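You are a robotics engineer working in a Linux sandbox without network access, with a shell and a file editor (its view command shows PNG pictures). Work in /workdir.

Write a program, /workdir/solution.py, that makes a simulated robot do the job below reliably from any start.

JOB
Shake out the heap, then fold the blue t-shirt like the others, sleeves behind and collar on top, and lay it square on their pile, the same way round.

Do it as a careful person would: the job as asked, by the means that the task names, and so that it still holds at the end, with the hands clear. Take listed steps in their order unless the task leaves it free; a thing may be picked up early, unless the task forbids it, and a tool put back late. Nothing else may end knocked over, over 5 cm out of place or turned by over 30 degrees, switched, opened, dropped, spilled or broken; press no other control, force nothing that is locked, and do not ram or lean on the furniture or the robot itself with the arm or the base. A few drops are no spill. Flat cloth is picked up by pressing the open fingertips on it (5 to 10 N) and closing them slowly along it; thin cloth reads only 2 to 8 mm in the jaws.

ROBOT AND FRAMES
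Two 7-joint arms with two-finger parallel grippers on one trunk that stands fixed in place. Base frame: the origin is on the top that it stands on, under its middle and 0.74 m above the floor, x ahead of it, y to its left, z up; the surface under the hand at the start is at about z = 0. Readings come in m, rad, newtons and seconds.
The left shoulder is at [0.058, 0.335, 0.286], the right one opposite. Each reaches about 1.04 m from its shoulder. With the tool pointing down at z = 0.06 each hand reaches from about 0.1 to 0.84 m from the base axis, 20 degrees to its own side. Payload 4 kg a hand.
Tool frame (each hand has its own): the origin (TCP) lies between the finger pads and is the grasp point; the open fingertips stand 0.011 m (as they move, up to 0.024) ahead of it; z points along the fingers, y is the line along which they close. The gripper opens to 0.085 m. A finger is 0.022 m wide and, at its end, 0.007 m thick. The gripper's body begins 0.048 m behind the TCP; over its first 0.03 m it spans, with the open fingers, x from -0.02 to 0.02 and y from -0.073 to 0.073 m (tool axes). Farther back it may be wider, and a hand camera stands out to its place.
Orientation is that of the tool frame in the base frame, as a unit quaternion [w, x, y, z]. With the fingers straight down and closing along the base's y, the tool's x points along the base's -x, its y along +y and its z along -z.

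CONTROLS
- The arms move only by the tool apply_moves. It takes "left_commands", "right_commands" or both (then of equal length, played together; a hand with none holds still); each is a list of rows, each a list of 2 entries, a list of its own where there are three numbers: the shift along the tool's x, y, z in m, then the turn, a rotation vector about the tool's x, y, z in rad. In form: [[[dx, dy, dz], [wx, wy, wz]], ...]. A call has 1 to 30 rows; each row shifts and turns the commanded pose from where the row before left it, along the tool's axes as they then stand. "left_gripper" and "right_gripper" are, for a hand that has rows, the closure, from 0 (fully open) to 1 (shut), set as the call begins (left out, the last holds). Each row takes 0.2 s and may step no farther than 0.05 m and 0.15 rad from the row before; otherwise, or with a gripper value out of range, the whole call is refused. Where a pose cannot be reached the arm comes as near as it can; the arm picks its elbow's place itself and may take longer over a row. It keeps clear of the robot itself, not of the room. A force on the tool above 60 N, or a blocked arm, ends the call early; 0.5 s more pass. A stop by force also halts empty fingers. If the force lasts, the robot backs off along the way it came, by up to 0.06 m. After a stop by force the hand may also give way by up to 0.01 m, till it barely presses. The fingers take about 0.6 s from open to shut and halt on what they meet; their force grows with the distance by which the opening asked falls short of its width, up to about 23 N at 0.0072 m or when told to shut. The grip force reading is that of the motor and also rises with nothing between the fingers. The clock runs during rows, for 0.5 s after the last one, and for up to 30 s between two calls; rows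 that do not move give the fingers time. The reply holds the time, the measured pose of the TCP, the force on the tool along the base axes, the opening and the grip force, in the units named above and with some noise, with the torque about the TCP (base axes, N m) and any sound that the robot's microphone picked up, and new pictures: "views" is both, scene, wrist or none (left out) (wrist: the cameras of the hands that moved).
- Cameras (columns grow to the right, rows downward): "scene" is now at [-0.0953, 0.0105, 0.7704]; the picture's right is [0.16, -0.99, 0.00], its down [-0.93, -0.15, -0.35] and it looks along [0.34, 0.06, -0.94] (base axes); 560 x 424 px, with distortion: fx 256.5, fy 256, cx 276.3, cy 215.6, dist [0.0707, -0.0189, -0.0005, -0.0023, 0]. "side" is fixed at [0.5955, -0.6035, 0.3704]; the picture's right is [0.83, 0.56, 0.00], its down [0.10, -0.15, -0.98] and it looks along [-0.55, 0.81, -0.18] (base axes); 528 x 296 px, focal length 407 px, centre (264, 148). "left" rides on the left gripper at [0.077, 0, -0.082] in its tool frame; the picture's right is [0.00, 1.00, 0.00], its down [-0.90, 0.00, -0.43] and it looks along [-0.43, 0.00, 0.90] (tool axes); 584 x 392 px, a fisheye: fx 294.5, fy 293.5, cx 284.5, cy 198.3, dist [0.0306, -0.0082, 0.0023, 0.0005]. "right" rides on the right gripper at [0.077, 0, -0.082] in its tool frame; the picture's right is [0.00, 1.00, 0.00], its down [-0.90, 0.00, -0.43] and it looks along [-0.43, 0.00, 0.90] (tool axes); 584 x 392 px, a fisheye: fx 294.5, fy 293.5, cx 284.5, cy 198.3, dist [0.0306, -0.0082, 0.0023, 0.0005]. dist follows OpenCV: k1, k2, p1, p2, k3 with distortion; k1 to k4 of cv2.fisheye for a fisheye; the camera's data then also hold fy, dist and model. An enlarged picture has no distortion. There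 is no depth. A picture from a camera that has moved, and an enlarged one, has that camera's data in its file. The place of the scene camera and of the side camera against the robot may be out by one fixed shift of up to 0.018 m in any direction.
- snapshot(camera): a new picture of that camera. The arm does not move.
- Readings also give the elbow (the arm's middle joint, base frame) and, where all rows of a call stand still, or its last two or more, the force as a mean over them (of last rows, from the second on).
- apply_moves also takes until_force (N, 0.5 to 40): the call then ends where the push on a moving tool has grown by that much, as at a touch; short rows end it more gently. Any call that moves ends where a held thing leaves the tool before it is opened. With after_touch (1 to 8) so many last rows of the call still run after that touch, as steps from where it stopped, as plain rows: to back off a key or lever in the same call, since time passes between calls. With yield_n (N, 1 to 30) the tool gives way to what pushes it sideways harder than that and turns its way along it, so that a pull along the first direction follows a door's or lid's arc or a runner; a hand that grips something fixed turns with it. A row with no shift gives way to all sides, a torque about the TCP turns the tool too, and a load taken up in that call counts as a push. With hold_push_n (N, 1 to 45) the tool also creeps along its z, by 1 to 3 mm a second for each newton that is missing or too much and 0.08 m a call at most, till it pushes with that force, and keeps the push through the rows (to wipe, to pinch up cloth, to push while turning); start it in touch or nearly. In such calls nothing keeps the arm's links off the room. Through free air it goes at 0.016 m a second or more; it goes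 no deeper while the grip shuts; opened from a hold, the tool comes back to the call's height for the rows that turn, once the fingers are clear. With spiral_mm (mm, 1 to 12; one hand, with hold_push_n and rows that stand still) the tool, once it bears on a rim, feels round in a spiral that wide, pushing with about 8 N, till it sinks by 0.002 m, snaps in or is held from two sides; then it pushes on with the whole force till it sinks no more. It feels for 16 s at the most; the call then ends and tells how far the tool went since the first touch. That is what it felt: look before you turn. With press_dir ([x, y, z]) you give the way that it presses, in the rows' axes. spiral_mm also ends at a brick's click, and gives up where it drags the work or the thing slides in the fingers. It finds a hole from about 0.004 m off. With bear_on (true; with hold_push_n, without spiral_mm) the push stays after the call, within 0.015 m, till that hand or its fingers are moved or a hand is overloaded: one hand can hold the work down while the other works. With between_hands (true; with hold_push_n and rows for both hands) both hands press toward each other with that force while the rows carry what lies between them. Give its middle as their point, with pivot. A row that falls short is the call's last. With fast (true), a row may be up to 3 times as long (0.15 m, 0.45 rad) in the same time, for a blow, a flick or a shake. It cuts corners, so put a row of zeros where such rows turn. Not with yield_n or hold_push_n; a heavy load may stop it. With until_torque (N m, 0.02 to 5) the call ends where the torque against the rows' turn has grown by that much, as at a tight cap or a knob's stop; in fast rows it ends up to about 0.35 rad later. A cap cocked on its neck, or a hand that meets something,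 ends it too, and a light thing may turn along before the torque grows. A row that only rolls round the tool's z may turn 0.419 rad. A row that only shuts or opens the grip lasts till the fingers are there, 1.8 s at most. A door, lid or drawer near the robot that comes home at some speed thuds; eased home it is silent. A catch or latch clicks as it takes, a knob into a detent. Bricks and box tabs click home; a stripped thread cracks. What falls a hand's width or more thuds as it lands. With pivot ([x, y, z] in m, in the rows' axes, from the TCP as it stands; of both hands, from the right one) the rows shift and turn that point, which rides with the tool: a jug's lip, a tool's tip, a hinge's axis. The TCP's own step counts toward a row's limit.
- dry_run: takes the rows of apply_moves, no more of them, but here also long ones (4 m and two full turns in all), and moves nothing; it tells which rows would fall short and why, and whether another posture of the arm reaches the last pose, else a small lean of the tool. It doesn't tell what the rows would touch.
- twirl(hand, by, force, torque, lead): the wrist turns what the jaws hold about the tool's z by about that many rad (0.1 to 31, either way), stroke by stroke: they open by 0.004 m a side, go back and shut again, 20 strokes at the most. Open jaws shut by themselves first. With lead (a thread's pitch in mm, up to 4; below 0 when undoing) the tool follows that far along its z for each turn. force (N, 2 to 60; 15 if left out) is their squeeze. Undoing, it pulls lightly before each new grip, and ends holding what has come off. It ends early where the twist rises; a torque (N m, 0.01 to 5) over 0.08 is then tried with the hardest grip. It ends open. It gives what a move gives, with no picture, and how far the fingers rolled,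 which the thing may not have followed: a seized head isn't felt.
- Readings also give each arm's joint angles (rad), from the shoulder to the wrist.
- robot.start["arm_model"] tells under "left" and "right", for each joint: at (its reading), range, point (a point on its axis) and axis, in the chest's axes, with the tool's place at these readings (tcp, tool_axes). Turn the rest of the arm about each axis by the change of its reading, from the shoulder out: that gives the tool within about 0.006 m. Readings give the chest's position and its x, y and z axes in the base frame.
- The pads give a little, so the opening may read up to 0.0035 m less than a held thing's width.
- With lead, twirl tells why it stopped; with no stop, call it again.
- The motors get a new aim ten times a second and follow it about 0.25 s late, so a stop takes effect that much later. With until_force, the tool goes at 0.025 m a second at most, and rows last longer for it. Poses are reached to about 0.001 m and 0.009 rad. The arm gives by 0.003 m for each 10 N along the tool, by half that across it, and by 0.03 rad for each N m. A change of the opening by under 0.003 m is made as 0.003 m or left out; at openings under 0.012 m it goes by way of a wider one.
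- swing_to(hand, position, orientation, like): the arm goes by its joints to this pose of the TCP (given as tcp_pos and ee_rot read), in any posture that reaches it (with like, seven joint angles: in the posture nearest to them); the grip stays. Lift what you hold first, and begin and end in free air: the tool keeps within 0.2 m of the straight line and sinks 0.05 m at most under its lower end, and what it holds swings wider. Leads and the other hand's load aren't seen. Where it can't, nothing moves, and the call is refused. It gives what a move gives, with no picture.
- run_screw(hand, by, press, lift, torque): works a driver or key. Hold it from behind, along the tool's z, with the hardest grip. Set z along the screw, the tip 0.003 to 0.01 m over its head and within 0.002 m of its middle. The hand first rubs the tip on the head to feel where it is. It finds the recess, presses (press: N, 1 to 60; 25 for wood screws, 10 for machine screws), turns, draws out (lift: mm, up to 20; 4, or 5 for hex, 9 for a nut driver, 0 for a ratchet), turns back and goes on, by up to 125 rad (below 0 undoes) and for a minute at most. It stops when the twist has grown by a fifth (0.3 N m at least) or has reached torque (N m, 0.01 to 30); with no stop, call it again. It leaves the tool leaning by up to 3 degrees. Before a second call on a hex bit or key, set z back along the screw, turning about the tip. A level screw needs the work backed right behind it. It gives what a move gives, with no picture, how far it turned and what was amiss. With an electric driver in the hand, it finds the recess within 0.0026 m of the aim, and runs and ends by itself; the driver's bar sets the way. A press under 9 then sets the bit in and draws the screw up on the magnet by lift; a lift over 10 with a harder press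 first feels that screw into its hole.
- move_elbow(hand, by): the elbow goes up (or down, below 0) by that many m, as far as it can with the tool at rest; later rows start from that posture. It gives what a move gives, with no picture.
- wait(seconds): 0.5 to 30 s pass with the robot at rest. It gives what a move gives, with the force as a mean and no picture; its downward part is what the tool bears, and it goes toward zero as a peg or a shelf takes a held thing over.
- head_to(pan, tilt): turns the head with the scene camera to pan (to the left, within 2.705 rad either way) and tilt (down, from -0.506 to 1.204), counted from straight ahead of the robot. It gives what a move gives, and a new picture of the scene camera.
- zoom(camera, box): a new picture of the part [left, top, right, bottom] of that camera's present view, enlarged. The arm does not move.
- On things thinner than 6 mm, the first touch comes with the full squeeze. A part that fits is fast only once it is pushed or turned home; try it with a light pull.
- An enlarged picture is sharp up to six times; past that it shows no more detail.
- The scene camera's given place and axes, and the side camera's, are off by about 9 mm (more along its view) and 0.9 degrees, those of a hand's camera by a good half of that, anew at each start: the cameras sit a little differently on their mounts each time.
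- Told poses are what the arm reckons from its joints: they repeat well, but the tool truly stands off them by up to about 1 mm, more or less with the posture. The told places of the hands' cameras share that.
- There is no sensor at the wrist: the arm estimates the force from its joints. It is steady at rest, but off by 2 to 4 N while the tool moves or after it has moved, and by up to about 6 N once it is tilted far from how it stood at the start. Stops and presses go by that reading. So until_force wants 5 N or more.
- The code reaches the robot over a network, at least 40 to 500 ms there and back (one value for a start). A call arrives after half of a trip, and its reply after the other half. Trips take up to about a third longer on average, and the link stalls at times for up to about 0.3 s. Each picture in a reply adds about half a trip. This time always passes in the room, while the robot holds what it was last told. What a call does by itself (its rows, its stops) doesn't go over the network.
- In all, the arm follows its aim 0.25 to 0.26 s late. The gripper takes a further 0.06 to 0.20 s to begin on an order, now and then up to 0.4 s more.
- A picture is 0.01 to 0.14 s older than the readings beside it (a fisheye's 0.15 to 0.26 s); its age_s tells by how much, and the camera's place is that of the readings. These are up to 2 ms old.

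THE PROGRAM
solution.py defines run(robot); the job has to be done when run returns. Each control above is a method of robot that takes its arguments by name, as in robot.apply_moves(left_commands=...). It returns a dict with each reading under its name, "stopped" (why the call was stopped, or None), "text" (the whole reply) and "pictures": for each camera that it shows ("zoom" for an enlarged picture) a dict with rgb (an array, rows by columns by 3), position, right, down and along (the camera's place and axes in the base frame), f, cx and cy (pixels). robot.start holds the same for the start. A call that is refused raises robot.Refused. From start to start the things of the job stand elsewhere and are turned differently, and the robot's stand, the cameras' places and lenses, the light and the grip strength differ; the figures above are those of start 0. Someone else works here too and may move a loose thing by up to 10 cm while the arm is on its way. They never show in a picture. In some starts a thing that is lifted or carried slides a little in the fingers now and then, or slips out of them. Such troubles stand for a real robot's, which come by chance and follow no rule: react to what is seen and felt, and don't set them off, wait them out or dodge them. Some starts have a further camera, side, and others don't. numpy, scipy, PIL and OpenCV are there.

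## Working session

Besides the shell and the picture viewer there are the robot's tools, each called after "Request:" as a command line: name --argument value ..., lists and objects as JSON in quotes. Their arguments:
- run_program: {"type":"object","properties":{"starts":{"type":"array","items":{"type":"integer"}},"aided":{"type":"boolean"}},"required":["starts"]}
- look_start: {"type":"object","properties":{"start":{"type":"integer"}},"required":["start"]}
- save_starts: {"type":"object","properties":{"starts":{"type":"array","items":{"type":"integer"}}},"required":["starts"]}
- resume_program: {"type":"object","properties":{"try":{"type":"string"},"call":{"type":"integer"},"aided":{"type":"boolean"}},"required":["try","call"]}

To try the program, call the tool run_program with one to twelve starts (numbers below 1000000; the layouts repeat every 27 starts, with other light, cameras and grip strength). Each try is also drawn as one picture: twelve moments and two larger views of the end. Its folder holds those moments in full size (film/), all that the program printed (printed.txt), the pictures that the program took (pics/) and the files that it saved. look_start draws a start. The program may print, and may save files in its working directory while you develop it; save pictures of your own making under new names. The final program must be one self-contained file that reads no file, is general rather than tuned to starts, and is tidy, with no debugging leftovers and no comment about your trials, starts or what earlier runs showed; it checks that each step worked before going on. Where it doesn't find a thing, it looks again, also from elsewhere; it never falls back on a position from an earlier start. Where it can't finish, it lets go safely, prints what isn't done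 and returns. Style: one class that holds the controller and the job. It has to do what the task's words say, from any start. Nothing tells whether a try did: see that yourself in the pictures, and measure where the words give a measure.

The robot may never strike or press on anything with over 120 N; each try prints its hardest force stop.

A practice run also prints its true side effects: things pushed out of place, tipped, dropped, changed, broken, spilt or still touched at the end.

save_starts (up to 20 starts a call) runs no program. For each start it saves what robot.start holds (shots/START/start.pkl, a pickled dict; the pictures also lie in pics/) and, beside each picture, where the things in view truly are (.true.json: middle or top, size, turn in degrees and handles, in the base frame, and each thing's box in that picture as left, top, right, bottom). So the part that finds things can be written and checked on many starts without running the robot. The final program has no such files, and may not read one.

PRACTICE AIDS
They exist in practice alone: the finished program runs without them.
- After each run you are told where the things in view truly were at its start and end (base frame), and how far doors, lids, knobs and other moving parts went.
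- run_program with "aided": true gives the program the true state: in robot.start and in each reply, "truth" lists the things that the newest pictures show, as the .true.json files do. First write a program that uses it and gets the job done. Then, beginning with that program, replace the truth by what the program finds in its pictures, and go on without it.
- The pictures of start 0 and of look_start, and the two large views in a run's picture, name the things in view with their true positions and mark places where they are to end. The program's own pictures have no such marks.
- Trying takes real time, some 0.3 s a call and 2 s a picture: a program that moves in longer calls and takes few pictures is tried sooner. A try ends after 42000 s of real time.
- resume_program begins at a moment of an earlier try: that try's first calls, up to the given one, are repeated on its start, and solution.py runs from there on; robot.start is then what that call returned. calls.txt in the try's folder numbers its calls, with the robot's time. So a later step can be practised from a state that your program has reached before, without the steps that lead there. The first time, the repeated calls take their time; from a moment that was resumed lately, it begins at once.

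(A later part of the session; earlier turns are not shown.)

Request:
run_program --starts '[0,1,3,4,5,6,7,8,11,13,19,22]' --aided true

```text
start 0: the program ran to its end; ended at 231 s after 80 calls; force stops 0; side effects: none; picture: runs/015_start0/film.png
truly, at the start (base frame, m): blue t-shirt middle [0.154, 0.104, 0.033], its own corners (two of the hem, then the upper outer ends) [[0.204, 0.051, 0.002], [0.155, 0.092, 0.002], [0.193, 0.202, 0.001], [0.138, 0.008, 0.001]], the middle of its top edge [0.102, 0.179, 0.002], 20% lying open; washing basin middle [0.519, 0.055, 0.043], turned -48.0 degrees
truly, at the end (base frame, m): blue t-shirt middle [0.154, 0.104, 0.033], its own corners (two of the hem, then the upper outer ends) [[0.204, 0.051, 0.002], [0.155, 0.092, 0.002], [0.193, 0.202, 0.001], [0.138, 0.008, 0.001]], the middle of its top edge [0.102, 0.179, 0.002], 20% lying open
through 124 108
through 54 69
['basin', 'basin', 'basin']
real 843 clock 230.5

start 1: the program ran to its end; ended at 227 s after 81 calls; force stops 0; side effects: none; picture: runs/015_start1/film.png
truly, at the start (base frame, m): blue t-shirt middle [0.224, 0.033, 0.033], its own corners (two of the hem, then the upper outer ends) [[0.275, -0.02, 0.002], [0.226, 0.021, 0.002], [0.263, 0.131, 0.001], [0.209, -0.063, 0.001]], the middle of its top edge [0.173, 0.109, 0.002], 20% lying open; washing basin middle [0.584, -0.014, 0.043], turned -43.0 degrees
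truly, at the end (base frame, m): blue t-shirt middle [0.224, 0.033, 0.033], its own corners (two of the hem, then the upper outer ends) [[0.275, -0.02, 0.002], [0.226, 0.021, 0.002], [0.263, 0.131, 0.001], [0.209, -0.063, 0.001]], the middle of its top edge [0.173, 0.109, 0.002], 20% lying open
through 124 80
through 68 72
['basin', 'basin', 'basin']
real 834 clock 227.1

start 3: the program ran to its end; ended at 221 s after 79 calls; force stops 0; side effects: none; picture: runs/015_start3/film.png
truly, at the start (base frame, m): blue t-shirt middle [0.207, -0.14, 0.033], its own corners (two of the hem, then the upper outer ends) [[0.156, -0.086, 0.002], [0.205, -0.127, 0.002], [0.168, -0.237, 0.001], [0.222, -0.043, 0.001]], the middle of its top edge [0.258, -0.215, 0.002], 20% lying open; washing basin middle [0.529, -0.187, 0.043], turned -36.0 degrees
truly, at the end (base frame, m): blue t-shirt middle [-0.196, 0.31, 0.059], its own corners (two of the hem, then the upper outer ends) [[-0.228, 0.375, 0.002], [-0.208, 0.345, 0.067], [-0.218, 0.299, 0.042], [-0.142, 0.292, 0.043]], the middle of its top edge [-0.164, 0.263, 0.044], 20% lying open
through 124 61
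through 96 61
['basin', 'basin', 'basin']
real 1672 clock 220.5

start 4: the program ran to its end; ended at 250 s after 86 calls; force stops 0; side effects: none; picture: runs/015_start4/film.png
truly, at the start (base frame, m): blue t-shirt middle [0.242, 0.037, 0.033], its own corners (two of the hem, then the upper outer ends) [[0.192, 0.091, 0.002], [0.241, 0.049, 0.002], [0.203, -0.06, 0.001], [0.258, 0.133, 0.001]], the middle of its top edge [0.294, -0.038, 0.002], 20% lying open; washing basin middle [0.563, -0.027, 0.043], turned -42.0 degrees
truly, at the end (base frame, m): blue t-shirt middle [0.245, 0.04, 0.031], its own corners (two of the hem, then the upper outer ends) [[0.192, 0.091, 0.002], [0.241, 0.049, 0.002], [0.206, -0.062, 0.001], [0.258, 0.133, 0.001]], the middle of its top edge [0.294, -0.038, 0.002], 20% lying open
through 124 123
through 110 95
['basin', 'stopped in row 8 (left hand): the arm wa', 'basin', 'basin']
real 1259 clock 249.4

start 5: the program ran to its end; ended at 238 s after 79 calls; force stops 0; side effects: none; picture: runs/015_start5/film.png
truly, at the start (base frame, m): blue t-shirt middle [0.224, -0.108, 0.033], its own corners (two of the hem, then the upper outer ends) [[0.275, -0.161, 0.002], [0.226, -0.12, 0.002], [0.263, -0.01, 0.001], [0.209, -0.204, 0.001]], the middle of its top edge [0.173, -0.033, 0.002], 20% lying open; washing basin middle [0.6, -0.167, 0.043], turned -49.0 degrees
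truly, at the end (base frame, m): blue t-shirt middle [0.23, -0.108, 0.029], its own corners (two of the hem, then the upper outer ends) [[0.275, -0.162, 0.002], [0.227, -0.12, 0.002], [0.264, -0.01, 0.001], [0.209, -0.204, 0.001]], the middle of its top edge [0.173, -0.032, 0.002], 21% lying open
through 124 69
through 54 73
['basin', 'basin', 'basin']
real 1096 clock 237.2

start 6: the program ran to its end; ended at 221 s after 72 calls; force stops 0; side effects: none; picture: runs/015_start6/film.png
truly, at the start (base frame, m): blue t-shirt middle [0.154, -0.179, 0.033], its own corners (two of the hem, then the upper outer ends) [[0.204, -0.232, 0.002], [0.155, -0.191, 0.002], [0.193, -0.081, 0.001], [0.138, -0.275, 0.001]], the middle of its top edge [0.102, -0.104, 0.002], 20% lying open; washing basin middle [0.512, -0.25, 0.043], turned -35.0 degrees
truly, at the end (base frame, m): blue t-shirt middle [0.154, -0.178, 0.032], its own corners (two of the hem, then the upper outer ends) [[0.204, -0.232, 0.002], [0.155, -0.191, 0.002], [0.193, -0.081, 0.001], [0.138, -0.275, 0.001]], the middle of its top edge [0.102, -0.104, 0.002], 20% lying open; washing basin middle [0.51, -0.253, 0.043], turned -36.0 degrees
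FAILED 124 91 stopped in row 22 (right hand): the arm was blocked (hand on the other arm); the commanded pose is now the measured one
through 68 89
['basin', 'stopped in row 22 (right hand): the arm ', 'basin', 'basin']
real 924 clock 220.2

start 7: the program ran to its end; ended at 242 s after 81 calls; force stops 0; side effects: none; picture: runs/015_start7/film.png
truly, at the start (base frame, m): blue t-shirt middle [0.26, -0.214, 0.033], its own corners (two of the hem, then the upper outer ends) [[0.311, -0.268, 0.002], [0.261, -0.226, 0.002], [0.299, -0.116, 0.001], [0.245, -0.31, 0.001]], the middle of its top edge [0.209, -0.139, 0.002], 20% lying open; washing basin middle [0.613, -0.278, 0.043], turned -55.0 degrees
truly, at the end (base frame, m): blue t-shirt middle [0.01, 0.185, 0.043], its own corners (two of the hem, then the upper outer ends) [[0.065, 0.169, 0.002], [0.011, 0.139, 0.028], [-0.006, 0.27, 0.001], [0.07, 0.089, 0.001]], the middle of its top edge [-0.062, 0.201, 0.044], 18% lying open; washing basin middle [0.614, -0.276, 0.043], turned -54.0 degrees
through 124 75
through 82 76
['basin', 'basin', 'basin']
real 1533 clock 241.8

start 8: the program ran to its end; ended at 230 s after 83 calls; force stops 0; side effects: none; picture: runs/015_start8/film.png
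truly, at the start (base frame, m): blue t-shirt middle [0.224, 0.033, 0.033], its own corners (two of the hem, then the upper outer ends) [[0.275, -0.02, 0.002], [0.226, 0.021, 0.002], [0.263, 0.131, 0.001], [0.209, -0.063, 0.001]], the middle of its top edge [0.173, 0.109, 0.002], 20% lying open; washing basin middle [0.572, -0.043, 0.043], turned -55.0 degrees
truly, at the end (base frame, m): blue t-shirt middle [0.224, 0.033, 0.033], its own corners (two of the hem, then the upper outer ends) [[0.275, -0.02, 0.002], [0.226, 0.021, 0.002], [0.263, 0.131, 0.001], [0.209, -0.063, 0.001]], the middle of its top edge [0.173, 0.109, 0.002], 20% lying open
FAILED 124 87 an arm fell short
through 96 58
['basin', 'an arm fell short', 'basin', 'basin']
real 818 clock 230.1

start 11: the program ran to its end; ended at 235 s after 80 calls; force stops 0; side effects: none; picture: runs/015_start11/film.png
truly, at the start (base frame, m): blue t-shirt middle [0.154, 0.033, 0.033], its own corners (two of the hem, then the upper outer ends) [[0.204, -0.02, 0.002], [0.155, 0.021, 0.002], [0.193, 0.131, 0.001], [0.138, -0.063, 0.001]], the middle of its top edge [0.102, 0.109, 0.002], 20% lying open; washing basin middle [0.507, -0.021, 0.043], turned -44.0 degrees
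truly, at the end (base frame, m): blue t-shirt middle [0.154, 0.033, 0.033], its own corners (two of the hem, then the upper outer ends) [[0.204, -0.02, 0.002], [0.155, 0.021, 0.002], [0.193, 0.131, 0.001], [0.138, -0.063, 0.001]], the middle of its top edge [0.102, 0.109, 0.002], 20% lying open
through 124 102
through 68 71
['basin', 'basin', 'basin']
real 826 clock 234.5

start 13: the program ran to its end; ended at 252 s after 78 calls; force stops 0; side effects: none; picture: runs/015_start13/film.png
truly, at the start (base frame, m): blue t-shirt middle [0.172, -0.104, 0.033], its own corners (two of the hem, then the upper outer ends) [[0.121, -0.051, 0.002], [0.17, -0.092, 0.002], [0.133, -0.202, 0.001], [0.187, -0.008, 0.001]], the middle of its top edge [0.223, -0.179, 0.002], 20% lying open; washing basin middle [0.501, -0.187, 0.043], turned -58.0 degrees
truly, at the end (base frame, m): blue t-shirt middle [0.172, -0.104, 0.033], its own corners (two of the hem, then the upper outer ends) [[0.121, -0.051, 0.002], [0.17, -0.092, 0.002], [0.133, -0.202, 0.001], [0.187, -0.008, 0.001]], the middle of its top edge [0.223, -0.179, 0.002], 20% lying open
through 124 92
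through 96 90
['basin', 'basin', 'basin']
real 927 clock 251.4

start 19: the program ran to its end; ended at 320 s after 121 calls; force stops 0; side effects: none; picture: runs/015_start19/film.png
truly, at the start (base frame, m): blue t-shirt middle [0.245, 0.048, 0.033], its own corners (two of the hem, then the upper outer ends) [[0.171, 0.05, 0.002], [0.235, 0.055, 0.002], [0.286, -0.049, 0.001], [0.188, 0.126, 0.001]], the middle of its top edge [0.334, 0.031, 0.002], 20% lying open; washing basin middle [0.526, 0.241, 0.043], turned 10.0 degrees
truly, at the end (base frame, m): blue t-shirt middle [0.245, 0.048, 0.033], its own corners (two of the hem, then the upper outer ends) [[0.171, 0.05, 0.002], [0.235, 0.055, 0.002], [0.286, -0.049, 0.001], [0.188, 0.126, 0.001]], the middle of its top edge [0.334, 0.031, 0.002], 20% lying open; washing basin middle [0.528, 0.241, 0.043], turned 10.0 degrees
through 124 78
through 110 84
['basin', 'an arm fell short', 'an arm fell short', 'basin', 'basin']
real 1154 clock 319.2

start 22: the program ran to its end; ended at 228 s after 79 calls; force stops 0; side effects: none; picture: runs/015_start22/film.png
truly, at the start (base frame, m): blue t-shirt middle [0.172, 0.037, 0.033], its own corners (two of the hem, then the upper outer ends) [[0.121, 0.091, 0.002], [0.17, 0.049, 0.002], [0.133, -0.06, 0.001], [0.187, 0.133, 0.001]], the middle of its top edge [0.223, -0.038, 0.002], 20% lying open; washing basin middle [0.507, -0.006, 0.043], turned -41.0 degrees
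truly, at the end (base frame, m): blue t-shirt middle [0.188, 0.054, 0.028], its own corners (two of the hem, then the upper outer ends) [[0.12, 0.091, 0.002], [0.169, 0.052, 0.002], [0.147, -0.063, 0.004], [0.187, 0.134, 0.001]], the middle of its top edge [0.226, -0.039, 0.002], 19% lying open
through 124 79
through 82 75
['basin', 'basin', 'basin']
real 1023 clock 228.1
```

```bash
cd /workdir/runs; for s in 6 8 4 19; do echo "=== $s"; grep -v "     T " 015_start$s/log.txt | grep -n -B7 -A3 -m2 "STOP\|out of reach" | cut -c1-330 | head -32; done
```

```text
=== 6
68-basin namespace(centre=array([ 0.17377369, -0.74214716]), angle=np.float64(2.3474678439323733), half=array([0.1475, 0.1125]), height=0.085) {'name': 'washing basin', 'centre': [0.17, -0.743, 0.043], 'size': [0.295, 0.225, 0.085], 'yaw': -46.0, 'tilt': 0, 'foot_top_z': [0.0, 0.085]} middle [ 0.2993978  -0.17632047]
69-  PLAN cost 91 strain 20.4 handicap 0 stacking_plan of 4 5.0s clear {'llean': '6@17', 'rlean': '52@17', 'smooth': 22}
70-[0, 8, 10, 11, 14, 15, 16, 17, 18, 20, 22, 23, 24, 25, 26, 27, 28, 29, 30, 34, 36, 37, 38, 44] 10
71-38 swing_to[] swing<set_out<trial clock 109.5 real 48/385 
72-     l tip [0.3294, 0.54, 0.2298] yaw/lean [2.59, 0.08, -0.0] F [0.2, 1.2, 0.7] gap 0.0852 0.1 [-0.0, 0.2, 0.8, 1.9, -0.1, 1.2, 1.3]
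73-39 swing_to[] swing<set_out<trial clock 111.7 real 7/392 
74-     r tip [0.3299, -0.5401, 0.2296] yaw/lean [2.61, 0.03, 0.04] F [0.7, -0.4, -0.4] gap 0.0348 0.0 [-0.4, 0.1, 0.2, 1.9, 0.0, 1.1, 0.1]
75:40 apply_moves[23] follow<follow<set_out clock 116.9 real 16/409 STOP stopped in row 22 (right hand): the arm was blocked (hand on the other arm); the commanded pose is now the measured one
76-     l tip [0.3431, -0.1485, 0.1444] yaw/lean [0.95, 0.01, 0.17] F [1.8, 3.7, 0.3] gap 0.0608 0.1 [1.0, 0.6, 0.0, 1.5, -0.2, 0.9, 1.3]
77-     r tip [0.4062, -0.2386, 0.1559] yaw/lean [3.88, 0.05, 0.07] F [-1.4, -2.6, -2.8] gap 0.0596 0.2 [0.1, 0.3, -0.3, 1.9, 0.2, 1.0, 0.3]
78-     | stops so far: 1
79-FAILED stopped in row 22 (right hand): the arm was blocked (hand on the other arm); the commanded pose is now the measured one
80:41 apply_moves[9] retrace<trial<run clock 119.0 real 9/417 STOP stopped in row 7 (right hand): the arm was blocked (hand on the other arm); the commanded pose is now the measured one
81-     l tip [0.2389, -0.0513, 0.2139] yaw/lean [0.8, -0.07, 0.13] F [2.2, 1.3, 0.5] gap 0.0604 0.1 [1.2, 0.2, 0.0, 1.8, 0.0, 0.9, 1.2]
82-     r tip [0.2767, -0.1436, 0.2271] yaw/lean [3.8, 0.04, 0.07] F [-0.4, -1.1, 0.9] gap 0.06 0.1 [0.4, 0.1, -0.4, 2.0, 0.1, 1.2, -0.1]
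83-     | stops so far: 2
=== 8
83-     r tip [0.3332, 0.1967, 0.2796] yaw/lean [6.74, 0.06, 0.01] F [0.0, 0.2, -3.2] gap 0.0071 0.1 [1.0, 0.8, -0.3, 0.7, 0.1, 1.7, 2.4]
84-43 apply_moves[9] follow<follow<trial clock 129.4 real 8/455 
85-     l tip [0.1369, 0.1607, 0.2806] yaw/lean [-0.23, -0.35, -0.13] F [1.6, 0.0, 0.3] gap 0.0084 0.1 [3.1, 0.8, 2.3, 2.1, -0.2, 1.4, 2.8]
86-     r tip [0.2249, 0.1248, 0.2795] yaw/lean [5.92, 0.22, 0.12] F [0.9, 2.9, -0.3] gap 0.0071 0.1 [1.0, 0.6, -0.1, 1.1, -0.1, 1.7, 1.6]
87-44 apply_moves[9] follow<follow<trial clock 130.6 real 5/461 
88-     l tip [0.0783, 0.167, 0.28] yaw/lean [-0.36, -0.33, -0.1] F [0.4, 0.6, -0.8] gap 0.0084 0.1 [3.1, 1.0, 2.5, 2.1, -0.3, 1.6, 3.1]
89-     r tip [0.1548, 0.1279, 0.2809] yaw/lean [5.82, 0.27, 0.11] F [2.3, 1.5, 1.0] gap 0.0071 0.1 [1.1, 0.6, -0.2, 1.2, -0.1, 1.6, 1.4]
90:     | left hand out of reach, approached as far as the arm can: row 3 (row 3: joint 1, 7 at its end (1 is at the shoulder); short by 0.01 m and 0.017 rad)
91-45 apply_moves[8] follow<follow<trial clock 131.4 real 3/464 
92-     l tip [0.0684, 0.1666, 0.2808] yaw/lean [-0.36, -0.32, -0.1] F [1.2, -0.8, -2.2] gap 0.0084 0.0 [3.1, 1.0, 2.5, 2.1, -0.3, 1.6, 3.1]
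93-     r tip [0.1275, 0.133, 0.2801] yaw/lean [5.82, 0.28, 0.11] F [0.3, 2.3, 0.5] gap 0.0071 0.0 [1.2, 0.5, -0.2, 1.2, -0.2, 1.6, 1.3]
94:     | left hand out of reach, approached as far as the arm can: row 1 (row 1: joint 1, 7 at its end (1 is at the shoulder); short by 0.021 m and 0.017 rad)
95-46 apply_moves[7] follow<follow<trial clock 132.3 real 3/467 
96-     l tip [0.0637, 0.1674, 0.2803] yaw/lean [-0.35, -0.31, -0.1] F [2.6, 0.2, 0.3] gap 0.0084 0.1 [3.1, 1.0, 2.5, 2.1, -0.3, 1.7, 3.1]
97-     r tip [0.1045, 0.1416, 0.2808] yaw/lean [5.81, 0.28, 0.09] F [1.2, 0.8, 1.4] gap 0.0071 0.0 [1.2, 0.5, -0.1, 1.2, -0.2, 1.6, 1.3]
=== 4
101-     r tip [-0.15, 0.3823, 0.0781] yaw/lean [5.04, 0.22, -0.55] F [-0.5, -1.1, 0.2] gap 0.0079 0.1 [1.7, 0.9, -0.2, 1.4, 0.1, 0.2, -0.0]
102-49 apply_moves[6] follow<follow<let_go clock 150.7 real 11/667 
103-     l tip [-0.233, 0.4565, 0.0716] yaw/lean [4.98, -0.18, -0.16] F [0.9, -0.1, -0.6] gap 0.0295 0.0 [2.8, 0.6, -0.8, 2.1, 0.3, 0.7, 0.7]
104-     r tip [-0.2078, 0.3645, 0.0702] yaw/lean [5.03, 0.31, -0.47] F [0.6, -0.9, 1.0] gap 0.03 0.0 [1.7, 0.9, -0.3, 1.4, 0.1, 0.3, -0.1]
105-50 apply_moves[24] follow<follow<withdraw clock 156.4 real 17/684 
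106-     l tip [0.1573, 0.1536, 0.2803] yaw/lean [-0.03, -0.03, -0.23] F [-1.4, 0.5, -0.7] gap 0.0295 0.1 [1.2, -0.1, -0.1, 2.0, 0.1, 1.5, 1.9]
107-     r tip [0.2543, 0.1421, 0.2795] yaw/lean [5.72, 0.26, 0.01] F [-0.1, -0.2, -0.8] gap 0.03 0.1 [0.8, 0.7, -0.5, 1.1, 0.1, 1.6, 1.3]
108:51 apply_moves[23] follow<follow<withdraw clock 158.6 real 8/693 STOP stopped in row 8 (left hand): the arm was blocked (hand on the other arm); the commanded pose is now the measured one
109-     l tip [0.3014, 0.1047, 0.2627] yaw/lean [0.43, -0.12, -0.08] F [-0.8, -0.7, -2.5] gap 0.0295 0.1 [1.0, 0.1, 0.1, 1.9, 0.1, 1.2, 1.8]
110-     r tip [0.4184, 0.1291, 0.2846] yaw/lean [5.94, -0.04, -0.05] F [0.0, -0.7, -0.5] gap 0.03 0.1 [0.7, 0.7, -0.5, 1.0, 0.3, 1.5, 1.7]
111-     | stops so far: 1
=== 19
103-49 apply_moves[7] follow<follow<let_go clock 160.9 real 13/578 
104-     l tip [-0.2022, 0.0017, 0.0766] yaw/lean [0.52, 0.43, -0.35] F [1.0, 1.0, -0.6] gap 0.0304 0.1 [-0.7, -1.1, -1.9, 1.8, -1.2, 1.8, 1.7]
105-     r tip [-0.1278, 0.0607, 0.0783] yaw/lean [3.26, 0.64, 0.12] F [-0.5, 1.3, 1.6] gap 0.0304 0.0 [1.2, 0.8, -0.6, 1.9, -0.4, 0.7, -1.2]
106-  MISS 0.001 drift 2.19 {'left': [1.5, 0.8, -0.5, 1.8, -0.3, 0.9, 0.9], 'right': [1.2, 0.8, -0.6, 1.9, -0.4, 0.7, -1.2]}
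107-50 apply_moves[25] follow<follow<withdraw clock 163.1 real 8/586 
108-     l tip [-0.2041, -0.0009, 0.1042] yaw/lean [0.51, 0.51, -0.36] F [0.1, 2.5, -0.7] gap 0.0304 0.1 [-0.7, -1.2, -1.7, 1.8, -1.3, 2.0, 1.8]
109-     r tip [-0.1244, 0.0472, 0.1271] yaw/lean [3.39, 0.44, 0.17] F [0.0, 2.3, -0.1] gap 0.0304 0.2 [1.3, 0.6, -0.5, 1.8, -0.3, 0.9, -1.4]
110:     | left hand out of reach, approached as far as the arm can: row 2 (row 2: the arm would meet the robot's body; short by 0.021 m and 0.07 rad)
111-51 apply_moves[22] follow<follow<withdraw clock 164.2 real 7/594 
112-     l tip [-0.2042, -0.0007, 0.1039] yaw/lean [0.51, 0.51, -0.36] F [0.0, 2.6, -0.7] gap 0.0304 0.0 [-0.7, -1.2, -1.7, 1.8, -1.3, 2.0, 1.8]
113-     r tip [-0.1219, 0.0531, 0.1407] yaw/lean [3.4, 0.42, 0.17] F [0.2, 1.8, -2.1] gap 0.0304 0.0 [1.3, 0.6, -0.5, 1.8, -0.2, 0.9, -1.4]
114:     | left hand out of reach, approached as far as the arm can: row 1 (row 1: the arm would meet the robot's body; short by 0.022 m and 0.122 rad)
115-52 apply_moves[21] follow<follow<withdraw clock 165.2 real 5/599 
116-     l tip [-0.2042, -0.0008, 0.104] yaw/lean [0.51, 0.51, -0.36] F [0.1, 2.6, -0.7] gap 0.0304 0.0 [-0.7, -1.2, -1.7, 1.8, -1.3, 2.0, 1.8]
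117-     r tip [-0.1168, 0.0716, 0.1617] yaw/lean [3.36, 0.41, 0.13] F [-0.3, 0.7, -0.5] gap 0.0304 0.0 [1.4, 0.5, -0.5, 1.7, -0.2, 1.0, -1.4]
```

```bash
cd /workdir/runs; grep -c MISS 015_start*/log.txt | tr '\n' ' '; echo; grep -h "MISS" 015_start*/log.txt 014_start*/log.txt | cut -c1-150; echo; grep -v "     T " 015_start8/log.txt | sed -n 68,84p | cut -c1-200;  echo; grep -v "     T " 015_start19/log.txt | sed -n 72,106p | grep -v " r tip" | cut -c1-200; cat ../dev/mock0.py
```

```text
015_start0/log.txt:3 015_start1/log.txt:0 015_start11/log.txt:3 015_start13/log.txt:4 015_start19/log.txt:4 015_start22/log.txt:4 015_start3/log.txt:4 015_start4/log.txt:0 015_start5/log.txt:4 015_start6/log.txt:2 015_start7/log.txt:4 015_start8/log.txt:0 
  MISS 0.002 drift 2.06 {'left': [2.9, 0.7, -0.7, 1.9, 0.2, 1.0, 0.7], 'right': [1.7, 1.0, -0.7, 1.1, 0.8, 0.9, -0.6]}
  MISS 0.001 drift 2.15 {'left': [2.9, 0.8, -0.7, 1.8, 0.3, 1.1, 0.8], 'right': [1.7, 1.1, -0.7, 1.1, 0.8, 0.9, -0.6]}
  MISS 0.003 drift 0.62 {'left': [1.0, -0.5, 1.2, 2.2, 0.7, 1.0, 1.6], 'right': [-1.2, 0.4, -1.0, 1.7, 0.5, 1.4, 0.8]}
  MISS 0.001 drift 1.24 {'left': [2.9, 0.8, -0.6, 1.5, 0.3, 1.2, 1.0], 'right': [2.2, 1.0, 0.0, 1.1, 0.2, 0.8, -0.5]}
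  MISS 0.005 drift 1.72 {'left': [0.6, 0.3, 1.0, 1.9, 0.2, 1.1, 1.6], 'right': [-0.5, 0.2, 0.0, 1.8, 0.1, 1.2, 2.0]}
  MISS 0.008 drift 1.02 {'left': [1.1, -0.5, 1.3, 2.1, 0.7, 1.1, 1.6], 'right': [-1.0, 0.3, -0.7, 1.8, 0.4, 1.3, 0.9]}
  MISS 0.010 drift 1.22 {'left': [2.3, -0.1, -0.6, 2.0, -0.2, 1.4, 1.4], 'right': [1.7, 0.6, -0.2, 1.1, 0.0, 1.2, -2.9]}
  MISS 0.002 drift 2.21 {'left': [2.6, 0.7, -0.5, 1.6, 0.2, 1.1, 1.1], 'right': [1.6, 0.8, -0.5, 1.5, -0.3, 0.6, -2.8]}
  MISS 0.001 drift 2.33 {'left': [2.6, 0.8, -0.4, 1.4, 0.2, 1.2, 1.2], 'right': [1.6, 0.9, -0.6, 1.5, -0.3, 0.6, -2.8]}
  MISS 0.004 drift 1.45 {'left': [0.4, 0.3, 1.0, 1.9, 0.0, 1.1, 1.7], 'right': [-0.3, 0.2, 0.3, 1.9, 0.0, 1.2, -0.8]}
  MISS 0.013 drift 1.55 {'left': [2.0, 0.0, -0.6, 1.9, -0.3, 1.0, 0.5], 'right': [1.6, 0.5, -0.4, 1.4, -0.1, 0.7, -1.4]}
  MISS 0.001 drift 2.25 {'left': [2.0, 0.6, -0.3, 1.8, -0.0, 0.9, 0.5], 'right': [1.5, 0.6, -0.4, 1.8, -0.1, 0.7, -1.3]}
  MISS 0.001 drift 2.19 {'left': [1.5, 0.8, -0.5, 1.8, -0.3, 0.9, 0.9], 'right': [1.2, 0.8, -0.6, 1.9, -0.4, 0.7, -1.2]}
  MISS 0.001 drift 1.69 {'left': [1.5, 0.8, -0.6, 1.8, -0.1, 0.9, 0.7], 'right': [1.1, 0.9, -0.6, 1.8, -0.4, 0.8, -1.1]}
  MISS 0.005 drift 1.12 {'left': [2.7, -0.2, -0.7, 2.0, -0.2, 1.4, 0.8], 'right': [1.8, 0.6, -0.0, 1.1, 0.1, 1.0, -2.7]}
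  MISS 0.001 drift 2.04 {'left': [2.6, 0.6, -0.5, 1.9, 0.2, 0.9, 0.9], 'right': [1.7, 0.8, -0.3, 1.6, -0.2, 0.5, -2.6]}
  MISS 0.001 drift 2.13 {'left': [2.5, 0.7, -0.5, 1.8, 0.1, 1.0, 1.0], 'right': [1.6, 0.8, -0.4, 1.6, -0.3, 0.5, -2.6]}
  MISS 0.004 drift 0.85 {'left': [0.4, 0.3, 1.0, 1.9, 0.1, 1.1, 1.9], 'right': [-0.3, 0.2, 0.4, 1.9, -0.0, 1.2, -0.8]}
  MISS 0.006 drift 1.06 {'left': [2.2, -0.2, -0.7, 2.0, -0.2, 1.4, 0.9], 'right': [1.7, 0.6, -0.1, 1.1, 0.1, 1.1, -2.4]}
  MISS 0.002 drift 2.02 {'left': [2.2, 0.5, -0.5, 2.0, 0.1, 0.8, 0.9], 'right': [1.6, 0.7, -0.3, 1.6, -0.1, 0.8, -2.3]}
  MISS 0.001 drift 2.11 {'left': [2.2, 0.6, -0.4, 1.9, 0.1, 0.8, 1.0], 'right': [1.6, 0.8, -0.4, 1.6, -0.1, 0.8, -2.3]}
  MISS 0.004 drift 0.95 {'left': [0.4, 0.3, 1.0, 1.9, 0.1, 1.1, 1.7], 'right': [-0.2, 0.2, 0.5, 1.9, 0.0, 1.2, -0.8]}
  MISS 0.008 drift 1.10 {'left': [2.1, -0.3, -0.5, 2.1, -0.2, 1.5, 1.5], 'right': [1.6, 0.5, -0.2, 1.2, 0.1, 1.2, -2.8]}
  MISS 0.001 drift 1.98 {'left': [2.4, 0.6, -0.5, 2.0, 0.2, 0.9, 1.2], 'right': [1.7, 0.8, -0.3, 1.5, -0.1, 0.8, -2.9]}
  MISS 0.001 drift 2.11 {'left': [2.4, 0.7, -0.5, 1.8, 0.2, 1.0, 1.2], 'right': [1.6, 0.8, -0.4, 1.5, -0.1, 0.8, -2.9]}
  MISS 0.003 drift 1.48 {'left': [0.4, 0.3, 1.0, 1.9, 0.1, 1.1, 1.7], 'right': [-0.4, 0.2, 0.2, 1.8, 0.1, 1.2, -0.9]}
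  MISS 0.001 drift 1.55 {'left': [2.5, 0.9, -0.4, 1.3, 0.3, 1.4, 1.1], 'right': [2.1, 0.6, -0.2, 1.7, 0.0, 0.6, 0.1]}
  MISS 0.005 drift 2.16 {'left': [0.5, 0.3, 1.0, 2.0, 0.2, 1.1, 2.3], 'right': [-0.3, 0.2, 0.3, 1.8, 0.0, 1.2, 1.4]}
  MISS 0.005 drift 1.04 {'left': [2.0, -0.3, -0.4, 2.1, -0.0, 1.5, 1.9], 'right': [1.6, 0.4, -0.1, 1.3, 0.0, 1.3, -2.7]}
  MISS 0.001 drift 2.08 {'left': [2.3, 0.5, -0.4, 2.0, 0.2, 0.9, 1.4], 'right': [1.7, 0.8, -0.3, 1.5, -0.2, 1.0, -2.9]}
  MISS 0.001 drift 2.20 {'left': [2.4, 0.6, -0.4, 1.8, 0.2, 1.0, 1.4], 'right': [1.7, 0.8, -0.4, 1.6, -0.3, 0.9, -2.9]}
  MISS 0.001 drift 2.96 {'left': [0.3, 0.2, 1.0, 1.9, 0.0, 1.1, 1.7], 'right': [-0.3, 0.2, 0.4, 1.9, 0.0, 1.2, -0.8]}
  MISS 0.005 drift 0.12 {'left': [0.6, 0.1, 0.1, 1.2, 0.0, 1.5, 2.6], 'right': [0.4, 0.1, 0.0, 1.2, -0.2, 1.5, -0.4]}
  MISS 0.008 drift 0.18 {'left': [0.7, 1.3, -0.5, 0.4, 0.7, 1.4, 3.0], 'right': [0.2, 0.6, -0.1, 2.1, -0.1, 0.5, -1.3]}
  MISS 0.008 drift 0.19 {'left': [0.6, 1.3, -0.5, 0.5, 0.7, 1.3, 2.9], 'right': [0.1, 0.6, -0.1, 2.1, -0.1, 0.6, -1.3]}
  MISS 0.005 drift 0.14 {'left': [0.7, 0.1, 0.4, 1.2, -0.1, 1.6, -2.1], 'right': [0.3, 0.1, -0.0, 1.2, -0.2, 1.6, -1.7]}
  MISS 0.005 drift 0.04 {'left': [0.5, 0.1, 0.1, 1.2, -0.2, 1.7, -0.4], 'right': [0.4, -0.0, -0.1, 1.3, -0.1, 1.6, -0.6]}
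  MISS 0.008 drift 0.15 {'left': [1.8, -0.1, 0.5, 2.0, 0.4, 1.2, 1.2], 'right': [0.6, 0.7, -0.9, 1.1, 0.6, 1.4, 2.2]}
  MISS 0.002 drift 0.40 {'left': [1.1, 0.3, 0.0, 2.0, -0.2, 0.7, -2.6], 'right': [1.1, -0.0, 0.3, 2.4, 0.1, 0.9, -2.4]}
  MISS 0.006 drift 0.19 {'left': [1.0, 0.1, 0.1, 1.2, -0.1, 1.5, -2.5], 'right': [0.9, -0.3, 0.4, 1.5, 0.0, 1.6, -2.0]}
  MISS 0.005 drift 0.11 {'left': [0.9, 0.0, -0.1, 1.3, 0.1, 1.5, 2.1], 'right': [0.2, -0.2, 0.1, 1.5, -0.1, 1.7, -0.1]}
  MISS 0.006 drift 0.08 {'left': [0.7, -0.0, 0.1, 1.3, -0.2, 1.7, -1.9], 'right': [0.8, -0.5, 0.1, 1.7, 0.5, 1.6, 2.9]}
  MISS 0.009 drift 0.04 {'left': [1.4, 0.8, -0.1, 1.8, 0.1, 0.8, -0.1]}
  MISS 0.005 drift 0.04 {'left': [0.4, 0.0, 0.0, 1.2, -0.2, 1.7, -0.4], 'right': [0.4, -0.0, -0.1, 1.3, -0.1, 1.6, -0.6]}
  MISS 0.006 drift 0.08 {'left': [0.8, -0.0, 0.2, 1.3, -0.1, 1.5, -2.1], 'right': [0.7, -0.0, 0.2, 1.3, -0.1, 1.5, -2.1]}
  MISS 0.002 drift 1.60 {'left': [0.5, 1.2, 0.1, 0.7, -0.0, 1.3, -0.8], 'right': [1.3, 0.7, 0.6, 2.5, 0.5, 0.1, 1.3]}
  MISS 0.001 drift 1.60 {'left': [0.5, 1.2, 0.1, 0.6, -0.0, 1.3, -0.8], 'right': [1.2, 0.6, 0.6, 2.5, 0.5, 0.1, 1.3]}
  MISS 0.004 drift 3.30 {'left': [-0.3, 0.3, 0.5, 1.7, -0.0, 1.3, -0.8], 'right': [1.3, -0.6, 1.5, 1.9, 0.5, 1.2, 1.9]}
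  MISS 0.006 drift 0.03 {'left': [0.4, 0.2, 0.0, 1.1, -0.2, 1.8, -0.4], 'right': [0.3, 0.0, -0.1, 1.3, -0.1, 1.6, -0.5]}
  MISS 0.006 drift 0.15 {'left': [0.5, 0.5, 0.0, 1.8, -0.1, 0.5, -1.4], 'right': [0.9, 0.2, 0.3, 2.4, 0.5, 0.5, -0.1]}
  MISS 0.005 drift 0.10 {'left': [1.7, -0.0, 0.4, 1.9, 0.2, 1.1, 1.2], 'right': [0.8, 0.4, -0.4, 1.4, 0.2, 1.3, -0.7]}
  MISS 0.005 drift 0.03 {'left': [-0.3, 0.3, 0.4, 1.8, 0.0, 1.3, -1.3], 'right': [-0.5, 0.1, 0.2, 1.9, 0.0, 1.1, 0.5]}
  MISS 0.008 drift 0.39 {'left': [1.2, 0.1, 0.5, 2.0, 0.7, 0.9, 2.7], 'right': [0.7, 0.8, -0.1, 0.8, 0.0, 1.4, 1.7]}
  MISS 0.003 drift 0.41 {'left': [2.2, 0.2, -0.5, 1.7, -0.1, 1.2, 0.3], 'right': [1.5, 0.6, -0.5, 1.3, 0.0, 0.9, 1.6]}
  MISS 0.001 drift 1.67 {'left': [1.5, 0.8, -0.6, 1.8, -0.3, 0.8, 0.9], 'right': [1.0, 0.8, -0.7, 1.9, -0.2, 0.6, 1.7]}
  MISS 0.007 drift 0.06 {'left': [0.8, -0.0, 0.3, 1.3, -0.1, 1.4, -2.1], 'right': [0.8, 0.0, 0.3, 1.3, -0.1, 1.5, -2.2]}
  MISS 0.005 drift 0.18 {'left': [0.8, -0.2, 0.3, 1.5, -0.0, 1.6, -2.2], 'right': [0.3, -0.1, 0.1, 1.4, -0.2, 1.7, -1.6]}

basin namespace(centre=array([ 0.24662052, -0.53514113]), angle=np.float64(2.3649211364523164), half=array([0.1475, 0.1125]), height=0.085) {'name': 'washing basin', 'centre': [0.245, -0.534, 0.043], 
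  PLAN cost 87 strain 8.0 handicap 0 stacking_plan of 4 7.6s clear {'llean': '12@4', 'rlean': '27@18', 'rroll': '5@3', 'smooth': 28}
[0, 7, 9, 10, 13, 14, 15, 16, 17, 19, 22, 25, 26, 27, 28, 29, 30, 31, 32, 33, 35, 38, 40, 41, 42, 49] 11
38 swing_to[] swing<set_out<trial clock 111.3 real 60/397 
     l tip [0.3297, 0.54, 0.2301] yaw/lean [2.3, 0.04, -0.05] F [-1.0, 0.3, 0.4] gap 0.0853 0.1 [0.2, 0.2, 1.0, 1.9, -0.1, 1.1, 1.6]
39 swing_to[] swing<set_out<trial clock 115.2 real 12/410 
     r tip [0.3299, -0.5401, 0.2301] yaw/lean [5.13, 0.12, 0.01] F [3.2, 0.2, 0.6] gap 0.0347 0.0 [-0.4, 0.2, 0.3, 1.8, 0.0, 1.2, 2.6]
40 apply_moves[19] follow<follow<set_out clock 119.7 real 13/423 
     l tip [0.31, -0.0511, 0.151] yaw/lean [0.68, -0.05, 0.04] F [0.7, 2.4, -1.0] gap 0.0605 0.1 [1.2, 0.4, 0.2, 1.8, -0.1, 0.9, 1.6]
     r tip [0.506, 0.1049, 0.1529] yaw/lean [6.92, -0.04, -0.08] F [0.5, 2.3, 0.3] gap 0.0601 0.1 [0.6, 0.8, -0.3, 1.1, 0.2, 1.2, 2.9]
41 apply_moves[4] follow<follow<trial clock 121.9 real 8/431 
     l tip [0.3714, -0.0022, 0.0419] yaw/lean [0.68, -0.26, -0.2] F [-1.0, 1.1, 0.9] gap 0.0605 0.2 [1.3, 0.7, 0.4, 1.8, 0.1, 0.7, 1.4]
     r tip [0.4417, 0.0541, 0.0414] yaw/lean [6.93, 0.21, 0.15] F [3.4, 0.9, 0.0] gap 0.0601 0.0 [0.7, 1.0, -0.3, 1.1, 0.2, 1.3, 2.9]
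42 apply_moves[14] trial<run<<module> clock 127.0 real 17/448 
     l tip [0.2583, 0.1351, 0.2801] yaw/lean [0.59, -0.32, -0.32] F [0.7, -0.9, -2.2] gap 0.0084 0.1 [2.5, 0.5, 1.8, 2.0, -0.0, 1.3, 1.9]
     r tip [0.3332, 0.1967, 0.2796] yaw/lean [6.74, 0.06, 0.01] F [0.0, 0.2, -3.2] gap 0.0071 0.1 [1.0, 0.8, -0.3, 0.7, 0.1, 1.7, 2.4]
43 apply_moves[9] follow<follow<trial clock 129.4 real 8/455 

[0, 7, 9, 10, 13, 14, 15, 16, 17, 19, 21, 23, 24, 25, 26, 27, 28, 29, 30, 31, 34, 36, 38, 39, 40, 47] 11
39 swing_to[] swing<set_out<trial clock 124.3 real 56/451 
     l tip [0.33, 0.5398, 0.2301] yaw/lean [2.28, 0.04, -0.06] F [0.3, 1.5, -0.8] gap 0.0851 0.1 [0.2, 0.2, 0.9, 1.9, -0.1, 1.1, 1.6]
40 swing_to[] swing<set_out<trial clock 130.8 real 20/471 
41 apply_moves[19] follow<follow<set_out clock 136.2 real 18/489 
     l tip [0.3199, -0.0388, 0.1531] yaw/lean [0.67, -0.05, 0.06] F [1.0, 2.1, -0.3] gap 0.0605 0.0 [1.2, 0.4, 0.3, 1.8, -0.1, 0.9, 1.6]
42 apply_moves[4] follow<follow<trial clock 137.9 real 8/497 
     l tip [0.3837, 0.0112, 0.0415] yaw/lean [0.67, -0.14, -0.11] F [-0.7, -0.5, -0.4] gap 0.0605 0.0 [1.1, 0.7, 0.3, 1.8, -0.1, 0.7, 1.7]
43 apply_moves[14] trial<run<<module> clock 141.8 real 14/511 
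     l tip [0.2679, 0.1467, 0.28] yaw/lean [0.62, -0.22, -0.0] F [-7.2, -3.3, -3.1] gap 0.0083 0.0 [1.5, -0.2, 0.4, 2.1, 0.3, 1.2, 1.4]
44 apply_moves[10] follow<follow<trial clock 145.4 real 11/522 
     l tip [0.1413, 0.1613, 0.2815] yaw/lean [-0.24, -0.2, -0.02] F [1.4, 0.1, -1.5] gap 0.0083 0.1 [1.8, -0.3, 0.2, 2.1, 0.3, 1.4, 1.7]
45 apply_moves[9] follow<follow<trial clock 148.0 real 9/531 
     l tip [-0.112, 0.187, 0.2863] yaw/lean [-0.19, 0.06, -0.02] F [-7.3, 0.8, 4.0] gap 0.0083 0.0 [1.9, -0.2, -0.3, 2.0, -0.1, 1.3, 1.1]
46 apply_moves[9] follow<follow<trial clock 153.6 real 18/550 
     l tip [-0.2983, 0.2063, 0.2884] yaw/lean [0.2, 0.3, -0.14] F [-4.8, -6.0, 3.7] gap 0.0083 0.0 [0.5, -0.7, -1.2, 1.8, -1.0, 1.8, 1.3]
  MISS 0.013 drift 1.55 {'left': [2.0, 0.0, -0.6, 1.9, -0.3, 1.0, 0.5], 'right': [1.6, 0.5, -0.4, 1.4, -0.1, 0.7, -1.4]}
47 apply_moves[8] follow<follow<trial clock 156.0 real 8/558 
     l tip [-0.2735, 0.1444, 0.1713] yaw/lean [0.42, 0.21, -0.34] F [0.5, 1.7, -1.1] gap 0.0083 0.1 [-0.0, -0.9, -1.6, 1.9, -1.0, 1.7, 1.4]
48 apply_moves[7] follow<follow<trial clock 158.3 real 7/565 
     l tip [-0.2309, 0.0462, 0.0797] yaw/lean [0.42, 0.07, -0.2] F [0.7, 1.6, 0.7] gap 0.0083 0.1 [-0.2, -1.1, -1.7, 1.8, -1.1, 1.6, 1.5]
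  MISS 0.001 drift 2.25 {'left': [2.0, 0.6, -0.3, 1.8, -0.0, 0.9, 0.5], 'right': [1.5, 0.6, -0.4, 1.8, -0.1, 0.7, -1.3]}
49 apply_moves[7] follow<follow<let_go clock 160.9 real 13/578 
     l tip [-0.2022, 0.0017, 0.0766] yaw/lean [0.52, 0.43, -0.35] F [1.0, 1.0, -0.6] gap 0.0304 0.1 [-0.7, -1.1, -1.9, 1.8, -1.2, 1.8, 1.7]
  MISS 0.001 drift 2.19 {'left': [1.5, 0.8, -0.5, 1.8, -0.3, 0.9, 0.9], 'right': [1.2, 0.8, -0.6, 1.9, -0.4, 0.7, -1.2]}
import pickle, json, sys, os, numpy as np
from kin import *
class Refused(Exception): pass
class Mock:
    Refused=Refused
    def __init__(s,st):
        s.start=pickle.load(open(f'/workdir/shots/{st%27}/start.pkl','rb'))
        s.start['truth']=json.load(open(f'/workdir/shots/{st%27}/pics/000_scene.true.json'))['things']
        s.arm={h:Arm(s.start,h) for h in ('left','right')}; s.q={h:np.array(s.start[h+'_joint angles']) for h in s.arm}; s.t=0; s.hook=None
    def rep(s,txt=''):
        o=dict(clock=round(s.t,1),stopped=None,text='clock\n'+txt if txt else 'clock',pictures={})
        for h in s.arm:
            p,R,P,A=s.arm[h].fk(s.q[h]); x=Rot.from_matrix(R).as_quat()
            o.update({h+'_tcp_pos':p.round(4).tolist(),h+'_ee_rot':x[[3,0,1,2]].tolist(),h+'_force':0,h+'_finger_gap':0,h+'_finger_force':0,h+'_joint angles':s.q[h].round(2).tolist()})
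        if s.hook: s.hook(s,o)
        return o
    def apply_moves(s,**kw):
        txt=''
        for h in s.arm:
            rows=kw.get(h+'_commands')
            if rows is None: continue
            assert 1<=len(rows)<=30; n=len(rows); k=3 if kw.get('fast') else 1
            p,R,_,_=s.arm[h].fk(s.q[h])
            for i,(d,w) in enumerate(rows):
                assert np.linalg.norm(d)<=0.05*k and np.linalg.norm(w)<=0.15*k
                p=p+R@d; R=R@Rot.from_rotvec(w).as_matrix()
                s.q[h],e1,e2=s.arm[h].ik(p,R,s.q[h])
                if e1>0.002 or e2>0.01: txt+=f'SHORT {h} row {i} {e1:.3f} {e2:.3f} {s.q[h].round(2)}\n'
        s.t+=0.2*n+0.8
        return s.rep(txt)
    def swing_to(s,hand,position,orientation,like=None):
        s.q[hand],e1,e2=s.arm[hand].ik(np.array(position),Rot.from_quat(np.array(orientation)[[1,2,3,0]]).as_matrix(),like); s.t+=3
        return s.rep('SHORT swing' if e1>0.002 or e2>0.01 else '')
    def head_to(s,**k): s.t+=2; return s.rep()
    def wait(s,seconds): s.t+=seconds; return s.rep()
    def zoom(s,**k): return dict(text='clock')
    snapshot=zoom
if __name__=='__main__':
    ns={}; exec(open('/workdir/solution.py').read(),ns)
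    for st in sys.argv[1:]:
        os.environ['ST']=st; m=Mock(int(st))
        def hook(s,o):
            if s.t>22:
                a,b=(0.65,0.22) if st in('19','73') else (0.25,0.68)
                o['truth']=[dict(name='shirt',own_corners=[[b,0.03,0],[b,-0.27,0],[a,0.1,0],[a,-0.34,0]],neck=[a,-0.12,0],lies_open=1,top_z=0)]
        m.hook=hook
        ns['run'](m)
```

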